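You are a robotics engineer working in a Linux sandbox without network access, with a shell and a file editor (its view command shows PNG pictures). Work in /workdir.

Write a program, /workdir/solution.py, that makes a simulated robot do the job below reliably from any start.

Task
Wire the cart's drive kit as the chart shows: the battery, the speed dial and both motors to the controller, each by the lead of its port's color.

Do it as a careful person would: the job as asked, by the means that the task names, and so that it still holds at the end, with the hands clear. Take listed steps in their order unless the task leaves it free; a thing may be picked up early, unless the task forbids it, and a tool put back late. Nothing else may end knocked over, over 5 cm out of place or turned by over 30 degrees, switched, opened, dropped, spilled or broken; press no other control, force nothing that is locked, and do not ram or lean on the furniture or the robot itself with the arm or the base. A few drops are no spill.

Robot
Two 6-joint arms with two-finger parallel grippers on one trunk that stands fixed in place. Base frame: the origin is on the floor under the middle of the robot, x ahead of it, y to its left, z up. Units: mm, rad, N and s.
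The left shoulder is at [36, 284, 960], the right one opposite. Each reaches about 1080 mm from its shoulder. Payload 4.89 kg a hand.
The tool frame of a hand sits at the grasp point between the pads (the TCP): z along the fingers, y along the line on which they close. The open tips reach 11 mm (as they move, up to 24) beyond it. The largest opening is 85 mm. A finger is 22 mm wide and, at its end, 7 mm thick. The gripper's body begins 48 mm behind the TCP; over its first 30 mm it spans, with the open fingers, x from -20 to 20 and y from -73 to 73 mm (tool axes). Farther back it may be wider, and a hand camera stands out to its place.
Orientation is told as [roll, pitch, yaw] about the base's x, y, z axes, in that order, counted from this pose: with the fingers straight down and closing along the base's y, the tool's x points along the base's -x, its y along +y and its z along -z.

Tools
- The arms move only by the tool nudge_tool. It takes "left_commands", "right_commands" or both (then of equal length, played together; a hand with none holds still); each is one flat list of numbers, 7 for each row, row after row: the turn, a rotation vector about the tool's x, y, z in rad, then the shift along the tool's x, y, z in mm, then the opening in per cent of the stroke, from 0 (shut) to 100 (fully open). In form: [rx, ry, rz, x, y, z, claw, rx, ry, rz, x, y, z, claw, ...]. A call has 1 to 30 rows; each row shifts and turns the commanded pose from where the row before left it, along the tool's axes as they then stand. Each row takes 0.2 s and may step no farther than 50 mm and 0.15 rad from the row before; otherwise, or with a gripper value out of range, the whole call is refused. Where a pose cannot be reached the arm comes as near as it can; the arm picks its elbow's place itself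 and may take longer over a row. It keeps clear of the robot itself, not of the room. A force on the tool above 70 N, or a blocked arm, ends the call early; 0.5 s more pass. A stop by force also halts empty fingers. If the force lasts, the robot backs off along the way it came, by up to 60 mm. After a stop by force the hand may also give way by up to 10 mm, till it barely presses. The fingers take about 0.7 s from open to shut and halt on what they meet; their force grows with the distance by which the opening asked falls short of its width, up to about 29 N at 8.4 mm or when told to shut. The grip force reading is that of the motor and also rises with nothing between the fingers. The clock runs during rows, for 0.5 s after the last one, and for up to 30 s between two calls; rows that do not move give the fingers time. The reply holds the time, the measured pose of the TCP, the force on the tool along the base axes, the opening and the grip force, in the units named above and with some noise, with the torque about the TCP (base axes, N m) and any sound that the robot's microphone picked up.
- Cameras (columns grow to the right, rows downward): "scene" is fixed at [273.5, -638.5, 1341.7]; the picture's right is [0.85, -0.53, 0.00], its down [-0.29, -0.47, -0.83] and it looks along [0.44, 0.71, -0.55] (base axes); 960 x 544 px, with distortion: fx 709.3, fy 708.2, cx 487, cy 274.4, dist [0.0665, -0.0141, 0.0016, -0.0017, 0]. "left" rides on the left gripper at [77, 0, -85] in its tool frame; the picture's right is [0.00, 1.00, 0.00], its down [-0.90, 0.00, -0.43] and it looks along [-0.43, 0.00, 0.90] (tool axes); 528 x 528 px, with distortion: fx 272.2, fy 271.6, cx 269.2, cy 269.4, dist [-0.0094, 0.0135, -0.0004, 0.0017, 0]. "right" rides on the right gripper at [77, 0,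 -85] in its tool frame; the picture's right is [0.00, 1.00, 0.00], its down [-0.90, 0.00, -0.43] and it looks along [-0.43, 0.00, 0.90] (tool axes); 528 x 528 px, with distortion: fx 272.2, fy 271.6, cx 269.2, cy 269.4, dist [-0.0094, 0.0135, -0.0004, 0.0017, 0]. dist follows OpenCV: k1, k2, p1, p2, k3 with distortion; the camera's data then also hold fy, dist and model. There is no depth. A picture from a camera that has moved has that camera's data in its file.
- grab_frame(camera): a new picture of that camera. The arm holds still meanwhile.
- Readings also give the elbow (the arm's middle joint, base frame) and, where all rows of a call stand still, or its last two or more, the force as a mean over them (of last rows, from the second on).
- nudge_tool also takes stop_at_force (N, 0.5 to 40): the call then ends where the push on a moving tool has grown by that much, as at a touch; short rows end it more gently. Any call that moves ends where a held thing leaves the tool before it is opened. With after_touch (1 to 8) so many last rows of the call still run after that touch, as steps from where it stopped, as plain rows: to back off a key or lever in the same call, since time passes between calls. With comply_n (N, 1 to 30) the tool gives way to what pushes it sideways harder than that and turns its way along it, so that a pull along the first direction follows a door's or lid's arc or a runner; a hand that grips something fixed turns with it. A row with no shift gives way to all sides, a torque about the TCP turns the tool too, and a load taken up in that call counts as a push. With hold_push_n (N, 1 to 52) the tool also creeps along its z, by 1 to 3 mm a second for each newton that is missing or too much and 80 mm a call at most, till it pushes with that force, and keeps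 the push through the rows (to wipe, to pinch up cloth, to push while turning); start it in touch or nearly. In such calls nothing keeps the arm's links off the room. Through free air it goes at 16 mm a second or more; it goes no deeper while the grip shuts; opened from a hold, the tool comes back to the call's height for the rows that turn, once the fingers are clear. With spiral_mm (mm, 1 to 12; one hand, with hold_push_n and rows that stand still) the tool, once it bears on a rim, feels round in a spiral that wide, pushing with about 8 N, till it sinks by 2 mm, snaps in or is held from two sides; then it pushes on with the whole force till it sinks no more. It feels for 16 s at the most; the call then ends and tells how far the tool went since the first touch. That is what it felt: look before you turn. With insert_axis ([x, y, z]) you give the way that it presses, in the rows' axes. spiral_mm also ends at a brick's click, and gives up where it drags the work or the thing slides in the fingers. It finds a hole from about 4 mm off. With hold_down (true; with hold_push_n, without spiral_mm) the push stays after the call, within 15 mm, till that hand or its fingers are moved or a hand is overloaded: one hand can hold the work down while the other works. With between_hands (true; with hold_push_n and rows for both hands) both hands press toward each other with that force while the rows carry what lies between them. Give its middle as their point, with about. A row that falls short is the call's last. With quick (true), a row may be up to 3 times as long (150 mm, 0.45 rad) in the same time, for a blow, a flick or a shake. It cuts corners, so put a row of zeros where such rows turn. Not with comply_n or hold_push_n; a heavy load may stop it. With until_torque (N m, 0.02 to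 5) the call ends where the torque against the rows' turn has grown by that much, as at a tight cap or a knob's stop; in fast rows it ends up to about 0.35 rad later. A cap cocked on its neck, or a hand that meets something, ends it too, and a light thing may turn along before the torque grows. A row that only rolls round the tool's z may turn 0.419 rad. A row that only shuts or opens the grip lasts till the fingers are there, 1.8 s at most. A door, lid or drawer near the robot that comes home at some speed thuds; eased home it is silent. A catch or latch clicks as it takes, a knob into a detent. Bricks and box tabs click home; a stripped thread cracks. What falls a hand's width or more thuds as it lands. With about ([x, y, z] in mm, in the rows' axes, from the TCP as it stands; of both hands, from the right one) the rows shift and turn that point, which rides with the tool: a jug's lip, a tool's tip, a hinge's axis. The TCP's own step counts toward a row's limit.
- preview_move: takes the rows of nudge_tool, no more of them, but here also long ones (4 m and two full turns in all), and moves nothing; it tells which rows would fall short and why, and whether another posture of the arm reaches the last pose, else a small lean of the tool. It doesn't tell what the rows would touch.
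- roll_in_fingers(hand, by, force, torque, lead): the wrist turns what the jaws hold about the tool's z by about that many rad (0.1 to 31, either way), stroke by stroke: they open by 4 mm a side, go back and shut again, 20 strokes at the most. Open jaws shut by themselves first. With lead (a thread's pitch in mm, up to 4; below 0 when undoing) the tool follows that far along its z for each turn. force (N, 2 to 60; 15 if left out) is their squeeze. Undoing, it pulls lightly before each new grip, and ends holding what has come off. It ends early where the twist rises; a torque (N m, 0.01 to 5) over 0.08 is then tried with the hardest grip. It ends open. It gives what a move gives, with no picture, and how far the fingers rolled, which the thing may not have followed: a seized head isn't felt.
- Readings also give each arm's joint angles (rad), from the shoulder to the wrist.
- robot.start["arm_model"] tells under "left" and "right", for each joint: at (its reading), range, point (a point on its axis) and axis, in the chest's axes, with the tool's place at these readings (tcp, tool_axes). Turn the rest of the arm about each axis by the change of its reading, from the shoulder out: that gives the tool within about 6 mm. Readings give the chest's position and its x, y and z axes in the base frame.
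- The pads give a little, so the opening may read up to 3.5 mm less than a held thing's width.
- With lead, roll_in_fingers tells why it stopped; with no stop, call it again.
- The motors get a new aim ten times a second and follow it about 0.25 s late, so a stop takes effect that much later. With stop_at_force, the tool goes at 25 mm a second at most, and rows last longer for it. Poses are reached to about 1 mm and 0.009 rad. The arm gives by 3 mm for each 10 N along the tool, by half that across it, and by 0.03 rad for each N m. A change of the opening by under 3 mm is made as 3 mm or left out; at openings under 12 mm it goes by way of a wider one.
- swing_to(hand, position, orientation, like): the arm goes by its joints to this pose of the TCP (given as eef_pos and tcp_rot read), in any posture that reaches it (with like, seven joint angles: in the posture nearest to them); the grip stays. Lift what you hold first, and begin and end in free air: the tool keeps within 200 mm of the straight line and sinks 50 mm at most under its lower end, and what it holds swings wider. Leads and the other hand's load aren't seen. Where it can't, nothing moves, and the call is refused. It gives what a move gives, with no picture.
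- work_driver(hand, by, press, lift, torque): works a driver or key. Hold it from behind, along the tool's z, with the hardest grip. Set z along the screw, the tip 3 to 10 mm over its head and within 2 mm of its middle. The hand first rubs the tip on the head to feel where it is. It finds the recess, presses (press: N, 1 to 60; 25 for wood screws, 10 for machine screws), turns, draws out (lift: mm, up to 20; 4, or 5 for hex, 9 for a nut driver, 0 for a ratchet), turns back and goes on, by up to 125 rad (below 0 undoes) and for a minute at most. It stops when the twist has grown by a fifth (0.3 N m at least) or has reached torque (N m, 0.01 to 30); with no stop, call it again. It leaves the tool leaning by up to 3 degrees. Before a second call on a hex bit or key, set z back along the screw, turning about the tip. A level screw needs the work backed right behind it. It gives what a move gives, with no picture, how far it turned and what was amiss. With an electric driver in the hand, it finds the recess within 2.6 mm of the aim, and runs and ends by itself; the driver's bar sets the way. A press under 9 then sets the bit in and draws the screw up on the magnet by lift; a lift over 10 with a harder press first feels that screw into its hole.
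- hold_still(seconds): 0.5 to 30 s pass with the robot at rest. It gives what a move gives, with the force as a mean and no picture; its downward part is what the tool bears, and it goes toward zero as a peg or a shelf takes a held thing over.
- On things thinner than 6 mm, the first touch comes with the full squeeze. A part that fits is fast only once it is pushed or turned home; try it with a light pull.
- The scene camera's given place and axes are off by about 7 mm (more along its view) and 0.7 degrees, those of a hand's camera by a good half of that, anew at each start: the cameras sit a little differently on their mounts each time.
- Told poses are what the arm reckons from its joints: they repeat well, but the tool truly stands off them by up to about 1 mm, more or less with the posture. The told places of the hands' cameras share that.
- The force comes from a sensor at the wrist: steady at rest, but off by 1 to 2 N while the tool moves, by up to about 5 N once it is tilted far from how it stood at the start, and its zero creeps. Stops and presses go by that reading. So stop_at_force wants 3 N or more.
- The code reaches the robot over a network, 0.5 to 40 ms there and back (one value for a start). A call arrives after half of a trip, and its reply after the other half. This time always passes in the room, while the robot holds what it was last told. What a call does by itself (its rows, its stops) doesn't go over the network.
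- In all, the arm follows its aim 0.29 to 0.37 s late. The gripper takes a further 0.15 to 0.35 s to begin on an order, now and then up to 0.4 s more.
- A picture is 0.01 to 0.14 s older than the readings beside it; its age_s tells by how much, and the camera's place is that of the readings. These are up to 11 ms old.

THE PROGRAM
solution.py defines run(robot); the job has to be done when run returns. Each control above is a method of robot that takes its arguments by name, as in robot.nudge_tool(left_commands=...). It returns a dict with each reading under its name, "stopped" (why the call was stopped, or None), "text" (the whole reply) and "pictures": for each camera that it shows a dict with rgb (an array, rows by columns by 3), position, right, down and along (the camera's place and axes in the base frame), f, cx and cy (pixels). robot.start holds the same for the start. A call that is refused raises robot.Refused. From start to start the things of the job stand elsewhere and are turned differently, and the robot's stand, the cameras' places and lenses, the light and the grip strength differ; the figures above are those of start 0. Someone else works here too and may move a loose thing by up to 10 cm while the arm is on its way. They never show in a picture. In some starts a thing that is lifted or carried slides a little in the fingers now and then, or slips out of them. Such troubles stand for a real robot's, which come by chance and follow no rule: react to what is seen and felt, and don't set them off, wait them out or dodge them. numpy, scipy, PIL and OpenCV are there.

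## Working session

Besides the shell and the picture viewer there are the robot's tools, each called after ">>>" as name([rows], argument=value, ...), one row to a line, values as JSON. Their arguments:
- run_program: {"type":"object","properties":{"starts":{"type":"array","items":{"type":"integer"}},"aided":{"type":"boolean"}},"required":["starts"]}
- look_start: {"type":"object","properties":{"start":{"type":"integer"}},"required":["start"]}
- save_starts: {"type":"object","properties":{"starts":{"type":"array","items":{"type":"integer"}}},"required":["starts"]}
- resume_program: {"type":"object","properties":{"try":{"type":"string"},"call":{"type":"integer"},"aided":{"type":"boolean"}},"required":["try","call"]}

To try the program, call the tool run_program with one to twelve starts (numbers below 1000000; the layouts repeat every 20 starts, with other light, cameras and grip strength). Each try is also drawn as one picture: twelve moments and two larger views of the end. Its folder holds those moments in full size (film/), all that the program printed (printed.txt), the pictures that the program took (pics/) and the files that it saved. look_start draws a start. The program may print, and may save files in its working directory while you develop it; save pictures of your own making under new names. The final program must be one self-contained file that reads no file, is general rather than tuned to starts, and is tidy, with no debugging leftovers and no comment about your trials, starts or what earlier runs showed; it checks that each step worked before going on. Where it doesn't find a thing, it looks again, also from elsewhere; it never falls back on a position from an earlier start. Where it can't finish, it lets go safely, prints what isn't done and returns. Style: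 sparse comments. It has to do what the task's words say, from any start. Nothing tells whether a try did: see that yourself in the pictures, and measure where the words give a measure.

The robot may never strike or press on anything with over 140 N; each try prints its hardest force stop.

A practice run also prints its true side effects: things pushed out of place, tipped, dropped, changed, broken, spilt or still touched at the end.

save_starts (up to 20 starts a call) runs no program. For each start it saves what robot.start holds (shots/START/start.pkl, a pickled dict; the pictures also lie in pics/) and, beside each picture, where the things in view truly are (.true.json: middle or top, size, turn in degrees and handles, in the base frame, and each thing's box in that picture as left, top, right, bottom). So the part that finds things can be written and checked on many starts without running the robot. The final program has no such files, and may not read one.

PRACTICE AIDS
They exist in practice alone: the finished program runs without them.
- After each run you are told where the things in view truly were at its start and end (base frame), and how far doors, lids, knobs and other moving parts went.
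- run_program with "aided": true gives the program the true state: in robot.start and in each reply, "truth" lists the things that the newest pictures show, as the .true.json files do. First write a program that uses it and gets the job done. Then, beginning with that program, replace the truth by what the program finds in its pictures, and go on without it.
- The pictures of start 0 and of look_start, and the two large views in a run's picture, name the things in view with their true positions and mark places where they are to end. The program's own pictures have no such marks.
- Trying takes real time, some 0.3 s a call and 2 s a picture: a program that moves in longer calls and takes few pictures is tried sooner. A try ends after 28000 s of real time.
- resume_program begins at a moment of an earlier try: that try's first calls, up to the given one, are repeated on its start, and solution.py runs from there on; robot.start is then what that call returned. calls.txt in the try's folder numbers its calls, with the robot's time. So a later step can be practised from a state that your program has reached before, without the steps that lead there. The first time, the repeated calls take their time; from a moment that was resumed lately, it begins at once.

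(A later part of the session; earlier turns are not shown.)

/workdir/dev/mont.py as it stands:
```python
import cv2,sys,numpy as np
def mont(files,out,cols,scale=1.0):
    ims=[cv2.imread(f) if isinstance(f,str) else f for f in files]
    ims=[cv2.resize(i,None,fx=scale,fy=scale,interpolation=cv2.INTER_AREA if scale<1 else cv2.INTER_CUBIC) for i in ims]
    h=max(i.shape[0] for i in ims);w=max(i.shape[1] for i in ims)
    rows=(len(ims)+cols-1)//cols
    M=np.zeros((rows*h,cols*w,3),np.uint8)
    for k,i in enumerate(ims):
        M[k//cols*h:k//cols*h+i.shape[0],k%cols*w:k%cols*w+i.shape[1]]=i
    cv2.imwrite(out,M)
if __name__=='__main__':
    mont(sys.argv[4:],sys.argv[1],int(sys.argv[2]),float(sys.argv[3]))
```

>>> run_program(starts=[0])

```text
start 0: the program ran to its end; ended at 26 s after 30 calls; force stops 0; side effects: none; picture: runs/003_start0/film.png
truly, at the start (base frame, mm): red lead middle [687.0, -74.0, 745.0]; red plug middle [744.0, 127.0, 747.0], turned 155.0 degrees; red plug middle [680.0, -284.0, 746.0], turned 1.0 degrees; yellow lead middle [717.0, 83.0, 743.0]; yellow plug middle [727.0, 294.0, 747.0], turned -3.0 degrees; yellow plug middle [706.0, -129.0, 747.0], turned -3.0 degrees; blue lead middle [685.0, -10.0, 743.0]; blue plug middle [671.0, 201.0, 747.0], turned 2.0 degrees; blue plug middle [697.0, -222.0, 747.0], turned -2.0 degrees; green lead middle [596.0, -3.0, 743.0]; green plug middle [590.0, 208.0, 746.0], turned 1.0 degrees; green plug middle [598.0, -215.0, 746.0], turned -179.0 degrees; new bag bracket middle [710.0, 385.0, 765.0], turned -6.0 degrees; star knob middle [625.0, 460.0, 749.0], turned -90.0 degrees
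truly, at the end (base frame, mm): red lead middle [687.0, -74.0, 745.0]; red plug middle [744.0, 127.0, 747.0], turned 155.0 degrees; red plug middle [680.0, -284.0, 746.0], turned 1.0 degrees; yellow lead middle [717.0, 83.0, 743.0]; yellow plug middle [727.0, 294.0, 747.0], turned -3.0 degrees; yellow plug middle [706.0, -129.0, 747.0], turned -3.0 degrees; blue lead middle [685.0, -10.0, 743.0]; blue plug middle [671.0, 201.0, 747.0], turned 2.0 degrees; blue plug middle [697.0, -222.0, 747.0], turned -2.0 degrees; green lead middle [635.0, -130.0, 744.0]; green plug middle [585.0, 73.0, 746.0], turned 3.0 degrees; green plug middle [747.0, -301.0, 747.0], turned -130.0 degrees; star knob middle [625.0, 460.0, 749.0], turned -90.0 degrees; star knob middle [625.0, 520.0, 749.0], turned -90.0 degrees; new bag bracket middle [710.0, 385.0, 765.0], turned -6.0 degrees; clamp plate middle [625.0, 625.0, 744.0], turned -90.0 degrees
3] F [-0.8, 0.2, 0.9] [-0.01, -0.08, 0.03] gap 12.9 28.6 None []
right go [ 598.  -205.5  816.6] err [-0.5 -0.7  0. ] [ 0.002 -0.005 -0.   ] F [-0.3  1.   0.2] t 11.5 []
    11.5 [597.5, -206.2, 816.6] [-0.002, -0.302, -1.553] F [-0.3, 1.0, 0.2] [-0.13, -0.03, 0.01] gap 12.9 28.9 None []
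right go [ 705.9 -261.3  824.4] err [ 0.2  0.6 -0.5] [-0.001  0.002 -0.002] F [-0.1  0.5  0.2] t 14.7 []
    14.7 [706.1, -260.7, 823.9] [0.0, -0.295, 0.002] F [-0.1, 0.5, 0.2] [-0.03, 0.0, -0.04] gap 12.9 28.5 None []
right go [ 740.9 -261.3  794.4] err [-0.1  0.4  0.5] [-0.002 -0.005 -0.   ] F [-0.7  0.5  0.5] t 16.0 []
    16.0 [740.8, -260.9, 794.9] [0.002, -0.302, 0.0] F [-0.7, 0.5, 0.5] [-0.04, -0.07, -0.02] gap 12.9 28.6 None []
right go [ 752.9 -261.3  794.4] err [-0.2  0.   0.3] [ 0.002  0.007 -0.   ] F [-0.4  0.6  0.1] t 16.9 []
    16.9 [752.7, -261.3, 794.7] [-0.002, -0.29, 0.0] F [-0.4, 0.6, 0.1] [-0.06, -0.06, -0.04] gap 12.9 28.8 None []
right go [ 754.4 -261.3  794.4] err [ 0.6  0.  -0.5] [-0.002 -0.005 -0.   ] F [-0.7  0.2 -0.1] t 17.9 []
    17.9 [755.0, -261.3, 793.9] [0.002, -0.302, 0.0] F [-0.7, 0.2, -0.1] [0.0, -0.11, -0.01] gap 12.9 29.3 None []
right go [ 755.9 -261.3  794.4] err [-1.   0.   0.3] [-0.002 -0.005 -0.   ] F [-0.1  0.1  0.2] t 18.8 []
    18.8 [754.9, -261.3, 794.7] [0.002, -0.302, 0.0] F [-0.1, 0.1, 0.2] [0.02, -0.01, -0.02] gap 12.9 29.1 None []
right go [ 757.4 -261.3  794.4] err [-0.9 -0.4  0.2] [ 0.002  0.011 -0.   ] F [-6.5 -0.6  0.5] t 19.7 []
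    19.7 [756.5, -261.7, 794.6] [-0.002, -0.286, 0.0] F [-6.5, -0.6, 0.5] [-0.03, -0.1, -0.06] gap 12.9 28.9 None []
right go [ 758.9 -261.3  794.4] err [-2.4 -0.2  0.1] [0.003 0.009 0.004] F [-16.5  -2.9   3.8] t 20.6 []
    20.6 [756.5, -261.5, 794.5] [-0.002, -0.288, -0.004] F [-16.5, -2.9, 3.8] [-0.04, -0.01, -0.12] gap 12.9 28.8 None []
right go [ 760.4 -261.3  794.4] err [-4.  -0.3 -0.1] [ 0.002  0.004 -0.   ] F [-27.4  -3.7   5.5] t 21.5 []
    21.5 [756.4, -261.6, 794.3] [-0.002, -0.293, 0.0] F [-27.4, -3.7, 5.5] [-0.16, 0.15, -0.19] gap 12.9 28.2 None []
right go [ 761.9 -261.3  794.4] err [-2.4  0.  -1.6] [0.    0.016 0.   ] F [-33.8  -3.9   2.8] t 22.4 []
    22.4 [759.5, -261.3, 792.8] [0.0, -0.281, 0.0] F [-33.8, -3.9, 2.8] [-0.08, 0.46, -0.15] gap 12.9 28.5 None []
    24.6 [759.4, -261.3, 792.7] [0.0, -0.281, 0.0] F [-0.4, 0.3, 1.0] [-0.01, -0.03, -0.02] gap 26.1 0.0 None []
right go [ 739.4 -261.3  842.7] err [8.7 0.9 0.3] [-0.006 -0.031 -0.007] F [-0.2  0.4 -0.1] t 25.7 []
```

```bash
cd /workdir; head -12 runs/003_start0/printed.txt; ls runs/003_start0/pics/*.png;  python3 dev/mont.py v/a.jpg 4 0.9 $(ls runs/003_start0/pics/*right.png | tail -n +2)
```

```text
left go [ 560.  420. 1050.] err [-0.4  0.5  0. ] [0.005 0.    0.   ] F [-0.1 -0.6 -0.2] t 1.8 []
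right go [ 597.9 -205.9  827.1] err [0.4 0.1 0. ] [ 0.    -0.     0.002] F [-0.1  0.9  0.8] t 4.9 []
right go [ 597.9 -205.9  775.1] err [-0.1  0.5  0. ] [ 0.002 -0.    -0.   ] F [-0.2  0.3  1.3] t 6.0 []
STOP stopped in row 8 (right hand): the force on the tool changed by as much as was asked; the commanded pose now lies on the row's line, as far along as the tool got
right go [ 597.9 -205.9  761.1] err [-0.2  0.6  4.5] [0.    0.002 0.002] F [-0.9 -0.5  1.8] t 8.2 []
    8.2 [597.7, -205.3, 765.6] [0.0, -0.295, -1.555] F [-0.9, -0.5, 1.8] [0.12, -0.1, 0.03] gap 30.0 0.1 stopped in row 8 (right hand): the force on the tool changed by as much as was asked; the commanded pose now lies on the row's line, as far along as the tool got ["stopped in row 8 (right hand): the force on the tool changed by as much as was asked; the commanded pose now lies on the row's line, as far along as the tool got"]
right go [ 597.7 -205.3  766.8] err [ 0.2 -0.1 -0.1] [-0.     0.002 -0.   ] F [-0.7  0.4  1.1] t 9.1 []
    9.1 [597.9, -205.4, 766.7] [0.0, -0.295, -1.553] F [-0.7, 0.4, 1.1] [-0.03, -0.07, 0.03] gap 30.0 0.1 None []
    10.4 [598.0, -205.5, 766.6] [0.0, -0.295, -1.553] F [-0.8, 0.2, 0.9] [-0.01, -0.08, 0.03] gap 12.9 28.6 None []
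right go [ 598.  -205.5  816.6] err [-0.5 -0.7  0. ] [ 0.002 -0.005 -0.   ] F [-0.3  1.   0.2] t 11.5 []
    11.5 [597.5, -206.2, 816.6] [-0.002, -0.302, -1.553] F [-0.3, 1.0, 0.2] [-0.13, -0.03, 0.01] gap 12.9 28.9 None []
right go [ 705.9 -261.3  824.4] err [ 0.2  0.6 -0.5] [-0.001  0.002 -0.002] F [-0.1  0.5  0.2] t 14.7 []
runs/003_start0/pics/000_left.png
runs/003_start0/pics/000_right.png
runs/003_start0/pics/000_scene.png
runs/003_start0/pics/003_right.png
runs/003_start0/pics/006_right.png
runs/003_start0/pics/010_right.png
runs/003_start0/pics/013_right.png
runs/003_start0/pics/015_right.png
runs/003_start0/pics/017_right.png
runs/003_start0/pics/020_right.png
runs/003_start0/pics/021_scene.png
runs/003_start0/pics/029_right.png
runs/003_start0/pics/030_scene.png
runs/003_start0/pics/032_right.png
runs/003_start0/pics/034_right.png
```

View /workdir/v/a.jpg

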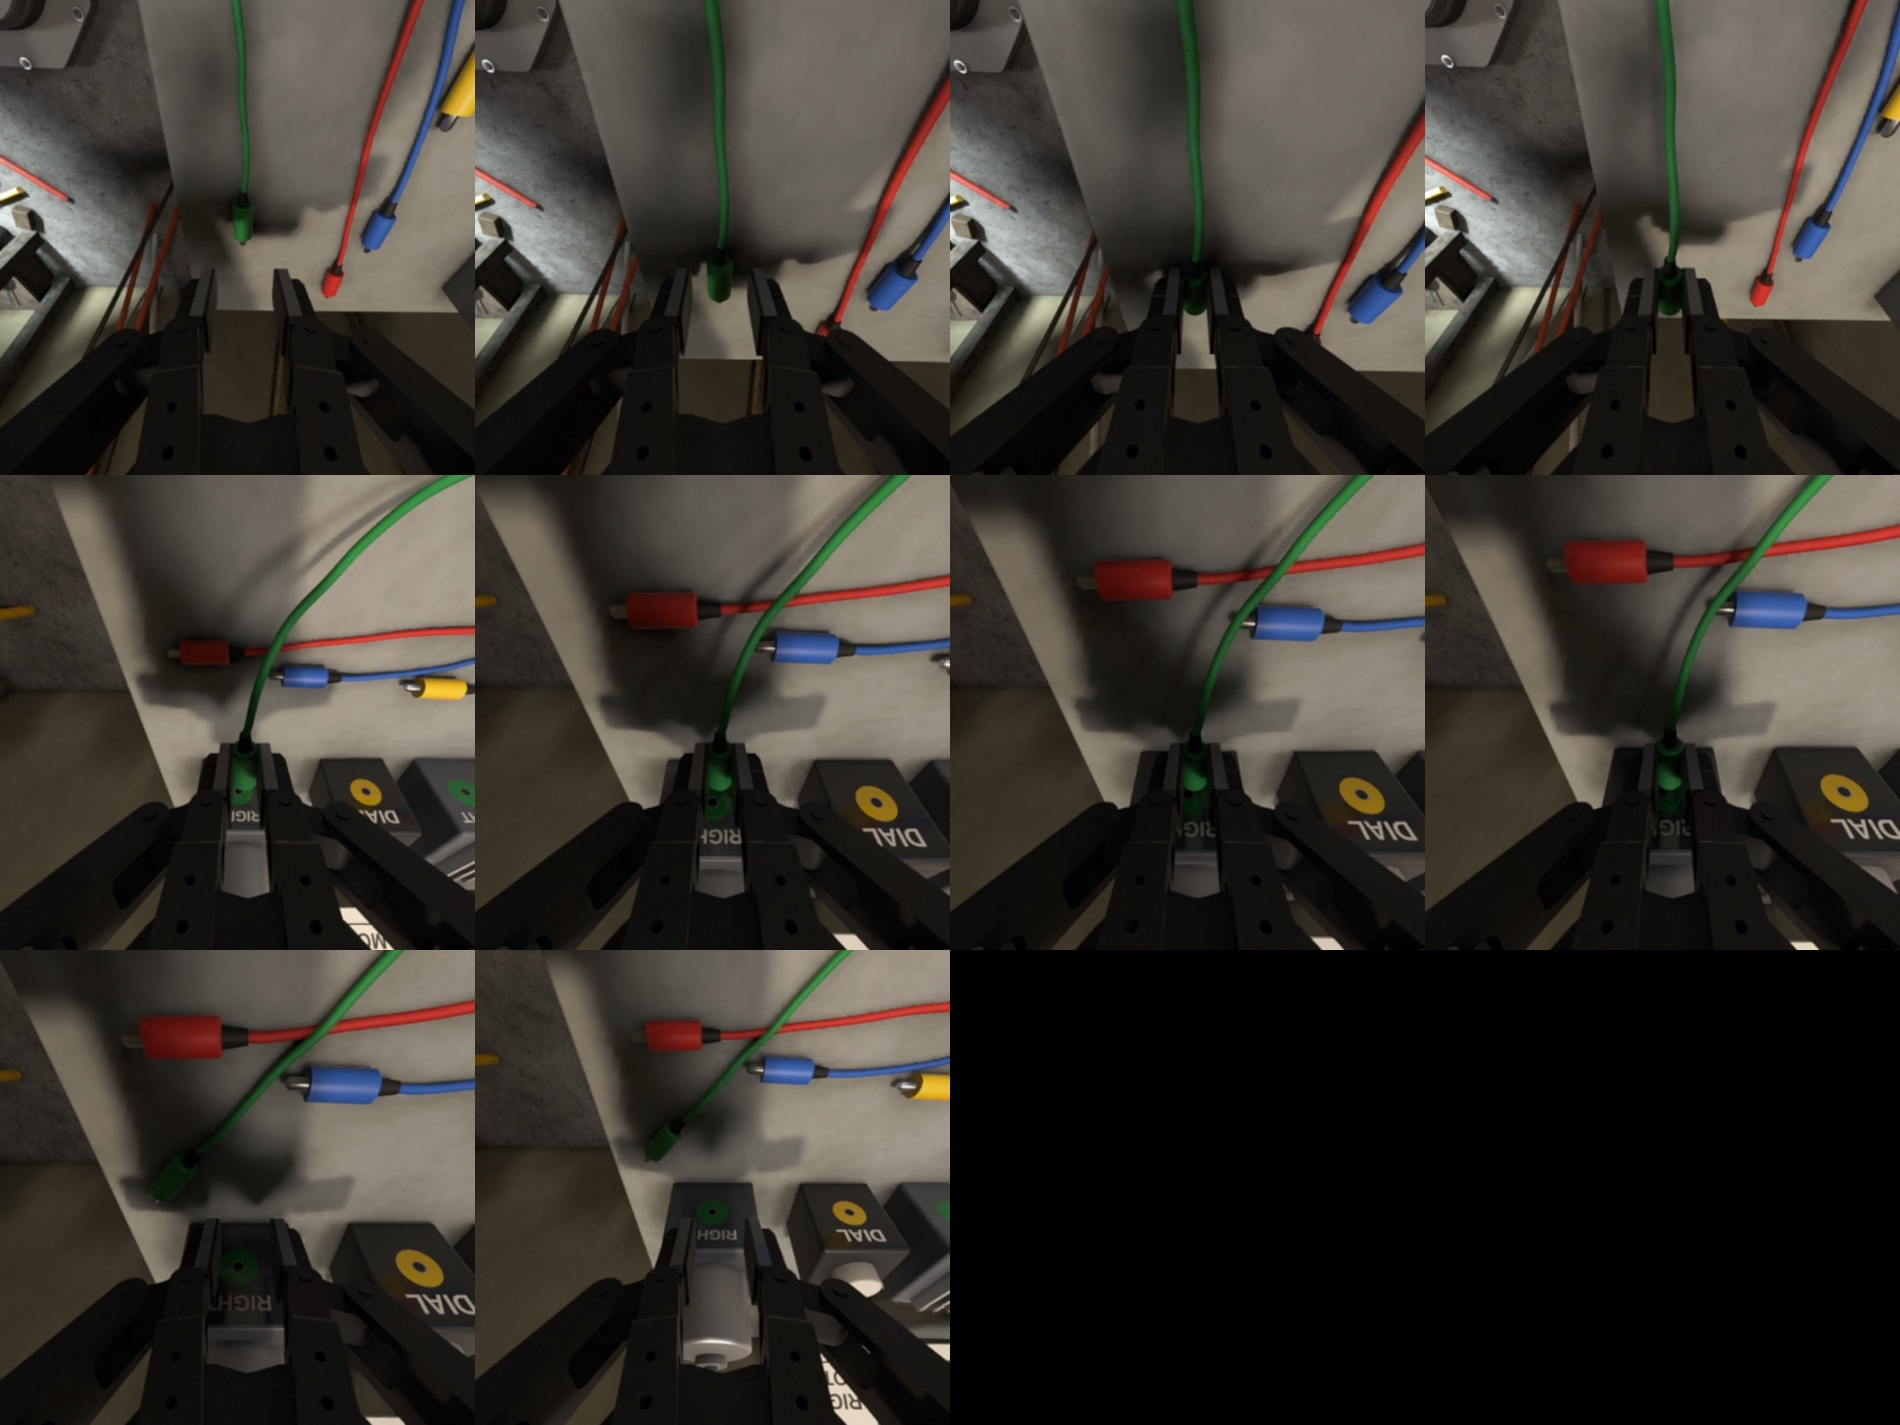

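```bash
cd /workdir; cat > dev/zoom.py <<'E'
import cv2,sys,numpy as np
from mont import mont
out,cols,x0,y0,x1,y1,s,g=sys.argv[1],int(sys.argv[2]),*map(int,sys.argv[3:7]),float(sys.argv[7]),float(sys.argv[8])
ims=[np.clip((cv2.imread(f)[y0:y1,x0:x1]/255.)**g*255,0,255).astype('uint8') for f in sys.argv[9:]]
mont(ims,out,cols,s)
E
python3 dev/zoom.py v/a.jpg 4 232 270 312 420 5 0.55 runs/003_start0/pics/0{06,10,13,15,17,20,29,32}_right.png
```

```text
(no output)
```

View /workdir/v/a.jpg

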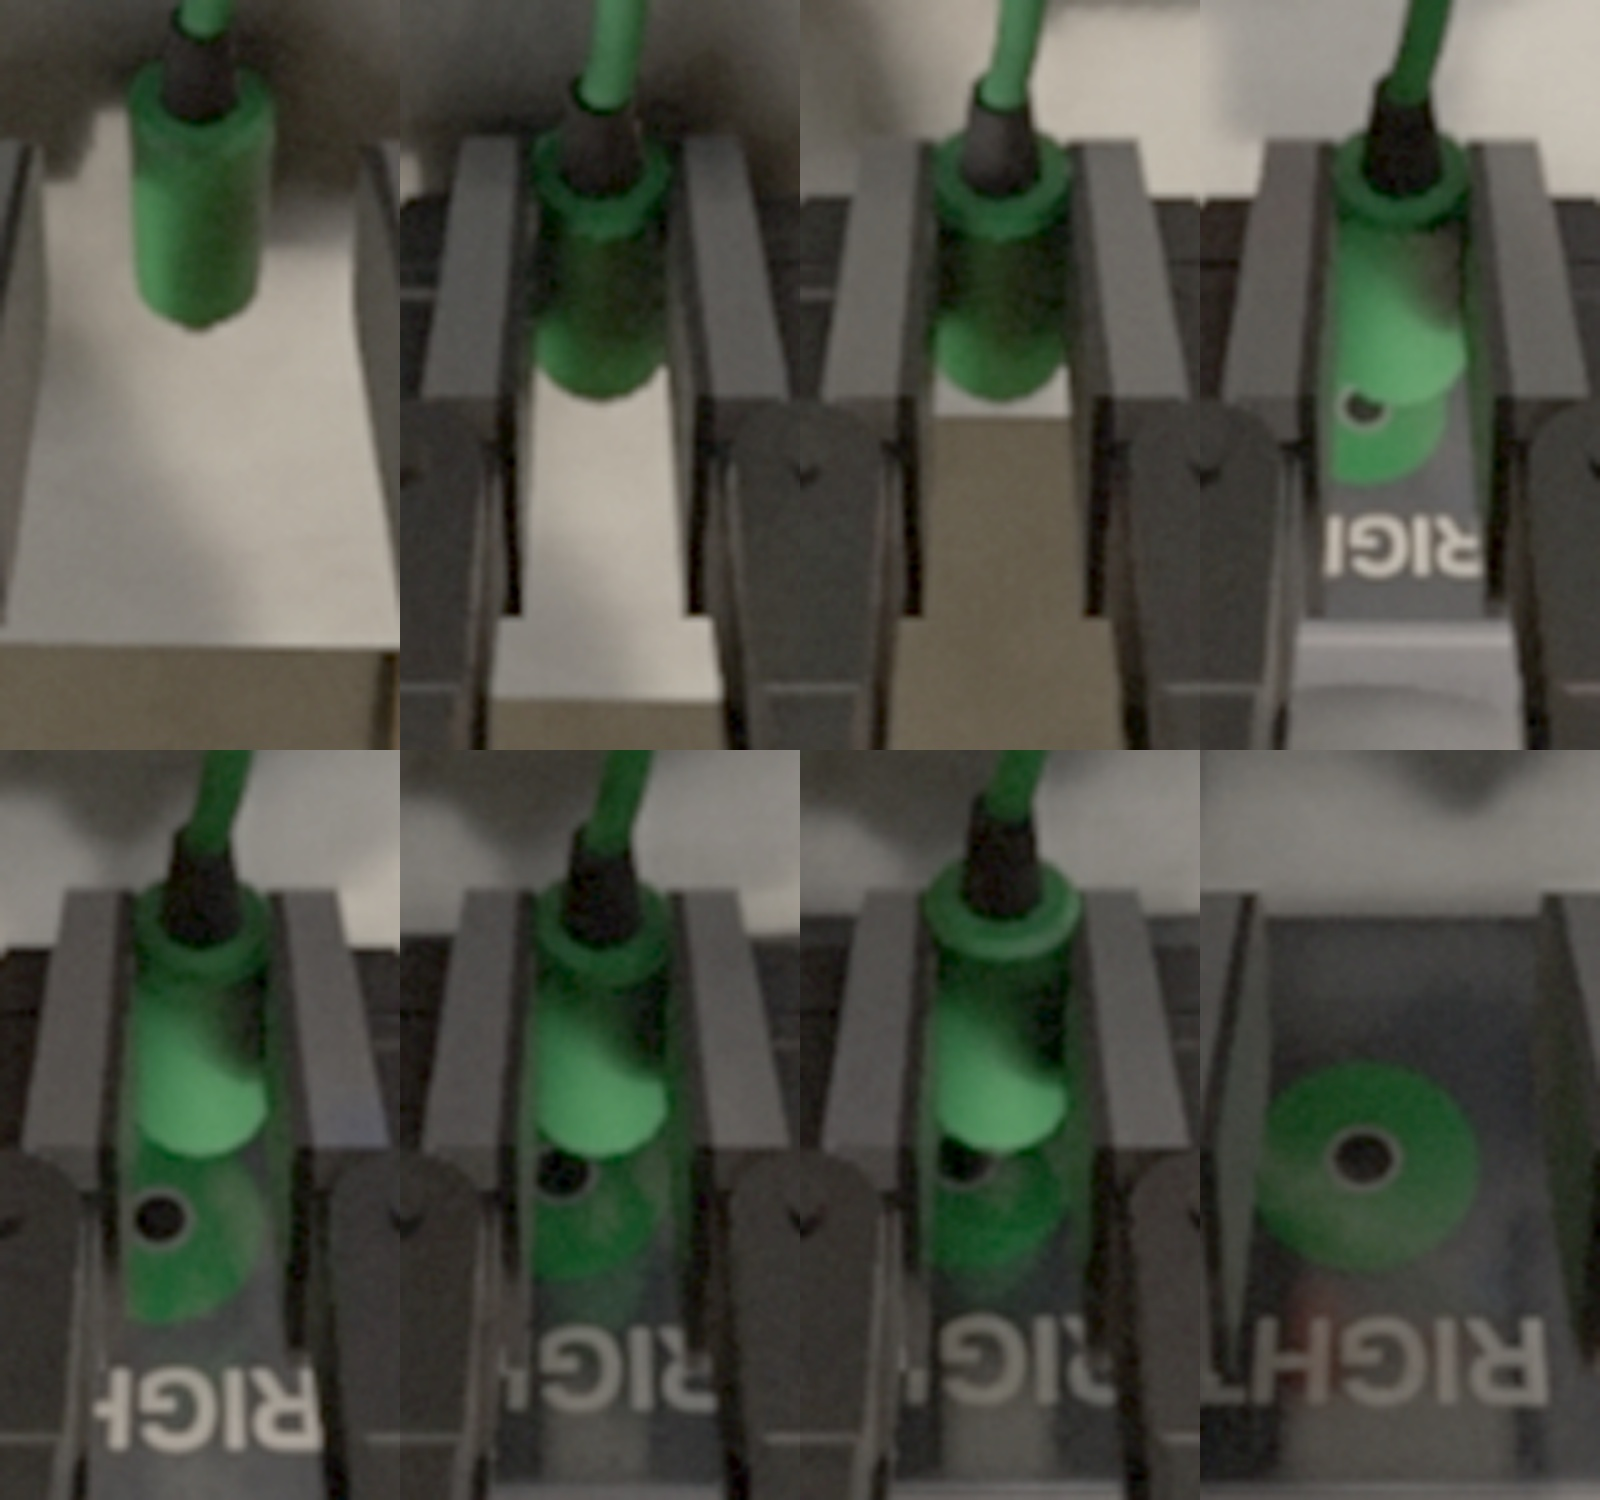

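```bash
cd /workdir; cat runs/003_start0/calls.txt | sed -n 10,20p; cat > dev/base.py <<'E'
import numpy as np, cv2, pickle
from scipy.spatial.transform import Rotation as Rot
R0=np.diag([-1.,1.,-1.])
d=np.radians
def ori(yaw,tilt,roll=0.):
    return Rot.from_euler('xyz',[roll,-tilt,yaw]).as_matrix()@R0
class Arm:
    def __init__(s,robot,side,st):
        s.robot,s.side,s.st=robot,side,st; s.claw=100.; s.sync()
    def sync(s): s.cp,s.cR=s.p,s.R
    @property
    def p(s): return np.array(s.st['r'][s.side+'_eef_pos'],float)
    @property
    def R(s): return Rot.from_euler('xyz',s.st['r'][s.side+'_tcp_rot']).as_matrix()@R0
    @property
    def F(s): return np.array(s.st['r'][s.side+'_ft_force'],float)
    @property
    def gap(s): return s.st['r'][s.side+'_finger_gap']
    def rows(s,p,R,step=45.,turn=.14,claw=None):
        p0,R0_=s.cp,s.cR
        rv=Rot.from_matrix(R0_.T@R).as_rotvec()
        n=max(1,int(np.ceil(max(np.linalg.norm(p-p0)/step,np.linalg.norm(rv)/turn))))
        out=[]
        for i in range(n):
            Ri=R0_@Rot.from_rotvec(rv*i/n).as_matrix()
            out.append([*(rv/n),*(Ri.T@(p-p0)/n),s.claw if claw is None else claw])
        return out
    def send(s,rows,**kw):
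        for i in range(0,len(rows),30):
            r=s.robot.nudge_tool(**{s.side+'_commands':[float(x) for row in rows[i:i+30] for x in row]},**kw)
            s.st['r']=r
            if r['stopped']: break
        s.claw=rows[-1][6]
        return r
    def show(s,tag=''):
        r=s.st['r'];side=s.side
        print(tag,r['time'],r[side+'_eef_pos'],'err',(s.p-s.cp).round(1),Rot.from_matrix(s.cR.T@s.R).as_rotvec().round(3),'F',r[side+'_ft_force'],'gap',r[side+'_finger_gap'],r[side+'_gripper_force'],[l[:200] for l in r['text'].split('\n') if not l.startswith(('left','right','chest','time'))])
    def go(s,p,R=None,step=45.,turn=.14,claw=None,**kw):
        p=np.array(p,float); R=s.cR if R is None else R
        r=s.send(s.rows(p,R,step,turn,claw),**kw)
        s.cp,s.cR=p,R
        s.show('go')
        if r['stopped']: s.sync()
        return r
    def grip(s,claw):
        r=s.send([[0,0,0,0,0,0,claw]]); s.show('grip'); return r
    def look(s):
        return s.robot.grab_frame(camera=s.side)
E
cat dev/base.py > solution.py; cat >> solution.py <<'E'
def run(robot):
    st={'r':robot.start}
    L,A=Arm(robot,'left',st),Arm(robot,'right',st)
    A.claw=0
    R=ori(0,d(17))
    t=np.array([752.,-265,794.4])
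    A.go(t,R);A.look()
    for i in range(1,16):
        r=A.go(t+[1.5*i,0,0],R)
        if abs(A.F[0])>22: break
    A.look()
    for i in range(1,16):
        r=A.go(A.cp-[1.5,0,0],R)
        if A.p[0]<t[0]+2: break
    A.look()
E
```

```text
10 11.5 s nudge_tool
11 11.5 s grab_frame
12 14.7 s nudge_tool
13 14.7 s grab_frame
14 16.0 s nudge_tool
15 16.0 s grab_frame
16 16.9 s nudge_tool
17 16.9 s grab_frame
18 16.9 s grab_frame
19 17.9 s nudge_tool
20 18.8 s nudge_tool
```

>>> resume_program(try="003_start0", call=13)

```text
start 0: the program ran to its end; ended at 45 s after 34 calls; force stops 0; side effects: dk green lead b is still touched; picture: runs/004_start0/film.png
truly, at the start (base frame, mm): red lead middle [687.0, -74.0, 745.0]; red plug middle [744.0, 127.0, 747.0], turned 155.0 degrees; red plug middle [680.0, -284.0, 746.0], turned 1.0 degrees; yellow lead middle [717.0, 83.0, 743.0]; yellow plug middle [727.0, 294.0, 747.0], turned -3.0 degrees; yellow plug middle [706.0, -129.0, 747.0], turned -3.0 degrees; blue lead middle [685.0, -10.0, 743.0]; blue plug middle [671.0, 201.0, 747.0], turned 2.0 degrees; blue plug middle [697.0, -222.0, 747.0], turned -2.0 degrees; green lead middle [596.0, -3.0, 743.0]; green plug middle [590.0, 208.0, 746.0], turned 1.0 degrees; green plug middle [598.0, -215.0, 746.0], turned -179.0 degrees; new bag bracket middle [710.0, 385.0, 765.0], turned -6.0 degrees; star knob middle [625.0, 460.0, 749.0], turned -90.0 degrees
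truly, at the end (base frame, mm): red lead middle [687.0, -74.0, 745.0]; red plug middle [744.0, 127.0, 747.0], turned 155.0 degrees; red plug middle [680.0, -284.0, 746.0], turned 1.0 degrees; yellow lead middle [717.0, 83.0, 743.0]; yellow plug middle [727.0, 294.0, 747.0], turned -3.0 degrees; yellow plug middle [706.0, -129.0, 747.0], turned -3.0 degrees; blue lead middle [685.0, -10.0, 743.0]; blue plug middle [671.0, 201.0, 747.0], turned 2.0 degrees; blue plug middle [697.0, -222.0, 747.0], turned -2.0 degrees; green lead middle [636.0, -134.0, 749.0]; green plug middle [584.0, 66.0, 746.0], turned 5.0 degrees; green plug middle [762.0, -265.0, 776.0], turned -94.0 degrees; star knob middle [625.0, 460.0, 749.0], turned -90.0 degrees; star knob middle [625.0, 520.0, 749.0], turned -90.0 degrees; new bag bracket middle [710.0, 385.0, 765.0], turned -6.0 degrees; clamp plate middle [625.0, 625.0, 744.0], turned -90.0 degrees
 0.002 0.002] F [-11.3, -1.6, 4.0] gap 12.9 28.6 []
go 24.9 [761.6, -264.9, 795.3] err [-3.9  0.1  0.9] [0.003 0.004 0.004] F [-13.2, -3.4, 4.2] gap 12.9 28.3 []
go 25.8 [763.7, -265.1, 795.3] err [-3.3 -0.1  0.9] [0.003 0.002 0.002] F [-9.7, -1.3, 4.1] gap 12.9 28.8 []
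go 26.7 [766.0, -265.0, 795.5] err [-2.5  0.   1.1] [0.003 0.002 0.002] F [-10.3, -2.4, 3.5] gap 12.9 29.1 ['heard: snap']
go 27.6 [766.1, -265.0, 795.7] err [-3.9  0.   1.3] [0.003 0.006 0.002] F [-14.5, -3.6, 5.0] gap 12.9 28.2 []
go 28.5 [766.2, -265.1, 795.7] err [-5.3 -0.1  1.3] [0.002 0.009 0.002] F [-17.0, -2.7, 4.8] gap 12.9 28.3 []
go 29.4 [766.3, -265.0, 795.8] err [-6.7  0.   1.4] [0.001 0.012 0.001] F [-21.9, -3.2, 5.8] gap 12.9 28.8 []
go 30.3 [766.5, -265.0, 796.0] err [-8.   0.   1.6] [0.003 0.02  0.002] F [-28.5, -3.2, 7.2] gap 12.9 28.9 []
go 31.3 [766.4, -265.0, 795.9] err [-6.6  0.   1.5] [0.003 0.016 0.002] F [-22.0, -3.1, 5.9] gap 12.9 28.7 []
go 32.2 [766.3, -265.1, 795.8] err [-5.2 -0.1  1.4] [0.003 0.011 0.002] F [-17.6, -2.4, 4.7] gap 12.9 28.9 []
go 33.1 [766.2, -265.0, 795.7] err [-3.8  0.   1.3] [0.003 0.009 0.002] F [-14.8, -3.3, 4.6] gap 12.9 29.4 []
go 34.0 [766.1, -265.1, 795.6] err [-2.4 -0.1  1.2] [0.003 0.005 0.002] F [-10.2, -2.5, 3.3] gap 12.9 28.6 []
go 34.9 [766.0, -265.1, 795.5] err [-1.  -0.1  1.1] [ 0.001 -0.     0.002] F [-5.7, -1.3, 2.6] gap 12.9 29.0 []
go 35.8 [765.9, -265.1, 795.4] err [ 0.4 -0.1  1. ] [ 0.001 -0.002  0.002] F [-3.7, -2.0, 3.1] gap 12.9 28.9 []
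go 36.7 [765.7, -265.1, 795.3] err [ 1.7 -0.1  0.9] [ 0.001 -0.008  0.004] F [3.9, -2.6, 2.0] gap 12.9 28.4 []
go 37.6 [765.6, -265.1, 795.1] err [ 3.1 -0.1  0.7] [ 0.001 -0.012  0.002] F [8.3, -1.6, 1.1] gap 12.9 29.3 []
go 38.5 [764.4, -265.2, 794.9] err [ 3.4 -0.2  0.5] [ 0.001 -0.014  0.002] F [8.8, -1.2, 0.8] gap 12.9 29.1 []
go 39.4 [763.3, -265.1, 794.9] err [ 3.8 -0.1  0.5] [ 0.001 -0.014  0.002] F [9.6, -0.7, 0.5] gap 12.9 28.9 []
go 40.3 [759.7, -265.2, 794.9] err [ 1.7 -0.2  0.5] [ 0.001 -0.01   0.002] F [2.8, -1.7, 0.5] gap 12.9 28.7 []
go 41.2 [757.1, -264.9, 794.9] err [0.6 0.1 0.5] [ 0.001 -0.007  0.002] F [-0.9, -1.5, 3.1] gap 12.9 29.1 ['heard: pop']
go 43.1 [755.0, -265.0, 795.5] err [0.  0.  1.1] [-0.002 -0.003 -0.   ] F [0.6, -0.5, 0.2] gap 12.9 28.3 []
go 44.0 [754.4, -264.8, 795.3] err [0.9 0.2 0.9] [-0.002 -0.003 -0.   ] F [0.2, -0.3, 0.1] gap 12.9 29.0 []
go 44.9 [752.2, -265.3, 795.4] err [ 0.2 -0.3  1. ] [-0.002 -0.005 -0.   ] F [0.0, 0.0, 0.3] gap 12.9 29.1 []
```

```bash
cd /workdir; head -12 runs/004_start0/printed.txt; ls runs/004_start0/pics/; python3 dev/zoom.py v/a.jpg 4 232 270 312 420 4 0.55 runs/004_start0/pics/*_right.png
```

```text
go 15.8 [751.9, -265.0, 795.4] err [-0.1  0.   1. ] [-0.002 -0.003 -0.   ] F [-1.1, 0.5, 0.2] gap 12.9 29.4 []
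go 16.7 [753.1, -264.7, 795.1] err [-0.4  0.3  0.7] [-0.002 -0.003 -0.   ] F [-0.8, 0.1, 0.0] gap 12.9 28.7 []
go 17.6 [755.0, -264.8, 794.9] err [0.  0.2 0.5] [ 0.    -0.003  0.   ] F [-0.4, 0.8, -0.6] gap 12.9 28.5 []
go 19.5 [756.1, -264.6, 795.2] err [-0.4  0.4  0.8] [-0.001 -0.005 -0.   ] F [-0.7, -0.3, -0.4] gap 12.9 28.3 []
go 20.4 [757.0, -265.0, 795.1] err [-1.   0.   0.7] [ 0.001 -0.005  0.002] F [-3.9, -1.4, 2.9] gap 12.9 28.8 []
go 21.3 [758.6, -264.8, 795.2] err [-0.9  0.2  0.8] [ 0.001 -0.003  0.002] F [-5.8, -1.9, 2.8] gap 12.9 29.0 []
go 22.2 [759.3, -264.8, 795.3] err [-1.7  0.2  0.9] [ 0.003 -0.     0.002] F [-9.2, -2.8, 3.5] gap 12.9 28.6 []
go 23.1 [760.4, -265.0, 795.3] err [-2.1  0.   0.9] [ 0.003 -0.     0.002] F [-9.4, -2.2, 3.9] gap 12.9 29.1 []
go 24.0 [760.9, -265.1, 795.4] err [-3.1 -0.1  1. ] [0.001 0.002 0.002] F [-11.3, -1.6, 4.0] gap 12.9 28.6 []
go 24.9 [761.6, -264.9, 795.3] err [-3.9  0.1  0.9] [0.003 0.004 0.004] F [-13.2, -3.4, 4.2] gap 12.9 28.3 []
go 25.8 [763.7, -265.1, 795.3] err [-3.3 -0.1  0.9] [0.003 0.002 0.002] F [-9.7, -1.3, 4.1] gap 12.9 28.8 []
go 26.7 [766.0, -265.0, 795.5] err [-2.5  0.   1.1] [0.003 0.002 0.002] F [-10.3, -2.4, 3.5] gap 12.9 29.1 ['heard: snap']
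016_right.json
016_right.png
018_right.json
018_right.png
037_right.json
037_right.png
056_right.json
056_right.png
```

View /workdir/v/a.jpg

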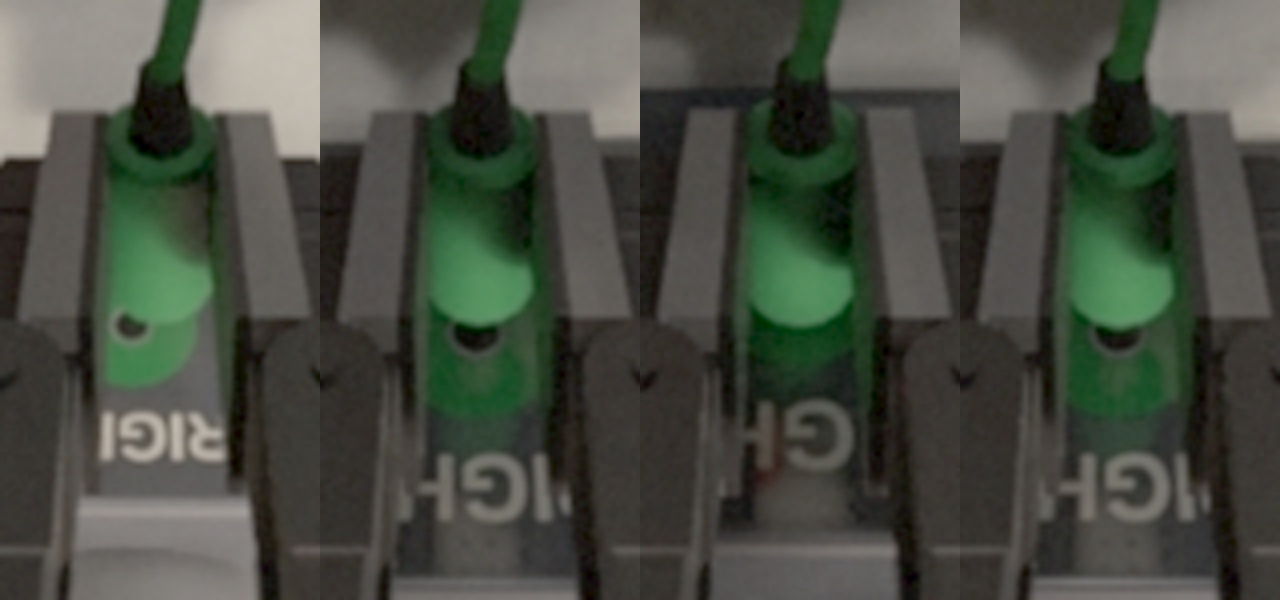

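```bash
cd /workdir; cat dev/base.py > solution.py; cat >> solution.py <<'E'
def run(robot):
    st={'r':robot.start}
    L,A=Arm(robot,'left',st),Arm(robot,'right',st)
    A.claw=0
    R=ori(0,d(17))
    t=np.array([752.,-265.4,795.2])
    A.go(t,R); A.sync()
    for off in [(0,0),(1.3,0),(-1.3,0),(0,1.3),(0,-1.3),(2.2,0),(-2.2,0),(0,2.2),(0,-2.2),(0,3),(0,-3)]:
        print('OFF',off)
        s=t+[0,*off]
        A.go(s,R)
        A.go(s+[22,0,0],R,step=1.5,stop_at_force=17)
        A.go(s-[3,0,0],R,step=4)
    A.look()
    for off in [(3,0),(0,3.5),(-2.5,-2.5)]:
        print('SPIRAL',off)
        s=t+[0,*off]
        A.go(s,R)
        r=A.send([[0]*7]*5,hold_push_n=18,spiral_mm=5,insert_axis=list(R.T@[1,0,0])); A.show('spiral'); print(r['text'][-500:]); A.sync()
        A.go(s-[3,0,0],R,step=4)
        A.look()
E
```

```text
(no output)
```

>>> resume_program(try="003_start0", call=13)

```text
start 0: the program ran to its end; ended at 108 s after 47 calls; force stops 0; side effects: dk green lead b is still touched; picture: runs/005_start0/film.png
truly, at the start (base frame, mm): red lead middle [687.0, -74.0, 745.0]; red plug middle [744.0, 127.0, 747.0], turned 155.0 degrees; red plug middle [680.0, -284.0, 746.0], turned 1.0 degrees; yellow lead middle [717.0, 83.0, 743.0]; yellow plug middle [727.0, 294.0, 747.0], turned -3.0 degrees; yellow plug middle [706.0, -129.0, 747.0], turned -3.0 degrees; blue lead middle [685.0, -10.0, 743.0]; blue plug middle [671.0, 201.0, 747.0], turned 2.0 degrees; blue plug middle [697.0, -222.0, 747.0], turned -2.0 degrees; green lead middle [596.0, -3.0, 743.0]; green plug middle [590.0, 208.0, 746.0], turned 1.0 degrees; green plug middle [598.0, -215.0, 746.0], turned -179.0 degrees; new bag bracket middle [710.0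, 385.0, 765.0], turned -6.0 degrees; star knob middle [625.0, 460.0, 749.0], turned -90.0 degrees
truly, at the end (base frame, mm): red lead middle [687.0, -74.0, 745.0]; red plug middle [744.0, 127.0, 747.0], turned 155.0 degrees; red plug middle [680.0, -284.0, 746.0], turned 1.0 degrees; yellow lead middle [717.0, 83.0, 743.0]; yellow plug middle [727.0, 294.0, 747.0], turned -3.0 degrees; yellow plug middle [706.0, -129.0, 747.0], turned -3.0 degrees; blue lead middle [685.0, -10.0, 743.0]; blue plug middle [671.0, 201.0, 747.0], turned 2.0 degrees; blue plug middle [697.0, -222.0, 747.0], turned -2.0 degrees; green lead middle [633.0, -138.0, 749.0]; green plug middle [584.0, 63.0, 746.0], turned 5.0 degrees; green plug middle [758.0, -268.0, 772.0], turned -90.0 degrees; star knob middle [625.0, 460.0, 749.0], turned -90.0 degrees; star knob middle [625.0, 520.0, 749.0], turned -90.0 degrees; new bag bracket middle [710.0, 385.0, 765.0], turned -6.0 degrees; clamp plate middle [625.0, 625.0, 744.0], turned -90.0 degrees
.1, 959.9]
chest axes: [[1.0, 0.0001, 0.0001], [-0.0001, 1.0, 0.0], [-0.0001, 0.0, 1.0]]
heard: snap
stopped in row 5 (right hand): it sank and bears again, or is held from two sides; the commanded pose is now the measured one
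go 90.0 [749.5, -262.5, 794.6] err [ 0.5 -0.1 -0.6] [-0.003 -0.    -0.002] F [0.1, 0.2, 0.6] gap 12.9 29.3 ['heard: pop']
SPIRAL (0, 3.5)
go 90.9 [752.7, -265.4, 798.1] err [ 0.7  0.  -0.6] [-0.003  0.002 -0.002] F [-1.7, 0.0, 0.3] gap 12.9 29.0 []
spiral 95.7 [768.1, -265.4, 798.7] err [16.1  0.   0. ] [ 0.003  0.091 -0.007] F [-2.9, -0.1, -0.2] gap 12.9 28.9 ['the right tool went since the first touch: [8.7, 0.1, 2.0]', 'heard: snap', 'stopped in row 5 (right hand): it sank and bears again, or is held from two sides; the commanded pose is now the measured one']
t_gripper_force: 28.9
right_joint angles: [0.031, 0.712, 0.0, 1.606, 2.524, 1.581, 0.026]
right_elbow: [336.9, -403.9, 1281.8]
right joints allow a turn about the tool's z of: [2.967, -2.967]
the right tool went since the first touch: [8.7, 0.1, 2.0]
chest position: [0.1, 0.1, 959.9]
chest axes: [[1.0, 0.0001, 0.0001], [-0.0001, 1.0, 0.0], [-0.0001, 0.0, 1.0]]
heard: snap
stopped in row 5 (right hand): it sank and bears again, or is held from two sides; the commanded pose is now the measured one
go 97.4 [749.0, -265.2, 798.2] err [ 0.   0.2 -0.5] [ 0.002 -0.     0.   ] F [-0.3, 0.0, -0.4] gap 12.9 29.1 ['heard: pop']
SPIRAL (-2.5, -2.5)
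go 98.4 [752.0, -268.1, 792.1] err [ 0.  -0.2 -0.6] [ 0.001 -0.    -0.002] F [-0.2, -0.1, 0.2] gap 12.9 28.5 []
spiral 106.8 [767.2, -265.4, 797.3] err [15.2  2.5  4.6] [ 0.002  0.053 -0.   ] F [-3.5, 0.2, 0.9] gap 12.9 29.1 ['the right tool went since the first touch: [10.3, 2.4, 5.2]', 'heard: snap', 'stopped in row 5 (right hand): it sank and bears again, or is held from two sides; the commanded pose is now the measured one']
t_gripper_force: 29.1
right_joint angles: [0.033, 0.709, 0.0, 1.639, 2.592, 1.58, 0.031]
right_elbow: [336.0, -404.2, 1283.0]
right joints allow a turn about the tool's z of: [2.967, -2.967]
the right tool went since the first touch: [10.3, 2.4, 5.2]
chest position: [0.2, 0.1, 959.9]
chest axes: [[1.0, 0.0001, 0.0001], [-0.0001, 1.0, 0.0], [-0.0001, 0.0, 1.0]]
heard: snap
stopped in row 5 (right hand): it sank and bears again, or is held from two sides; the commanded pose is now the measured one
go 108.5 [749.2, -267.8, 792.6] err [ 0.2  0.1 -0.1] [-0.002  0.004  0.   ] F [-0.7, 0.0, 0.0] gap 12.9 28.7 ['heard: pop']
```

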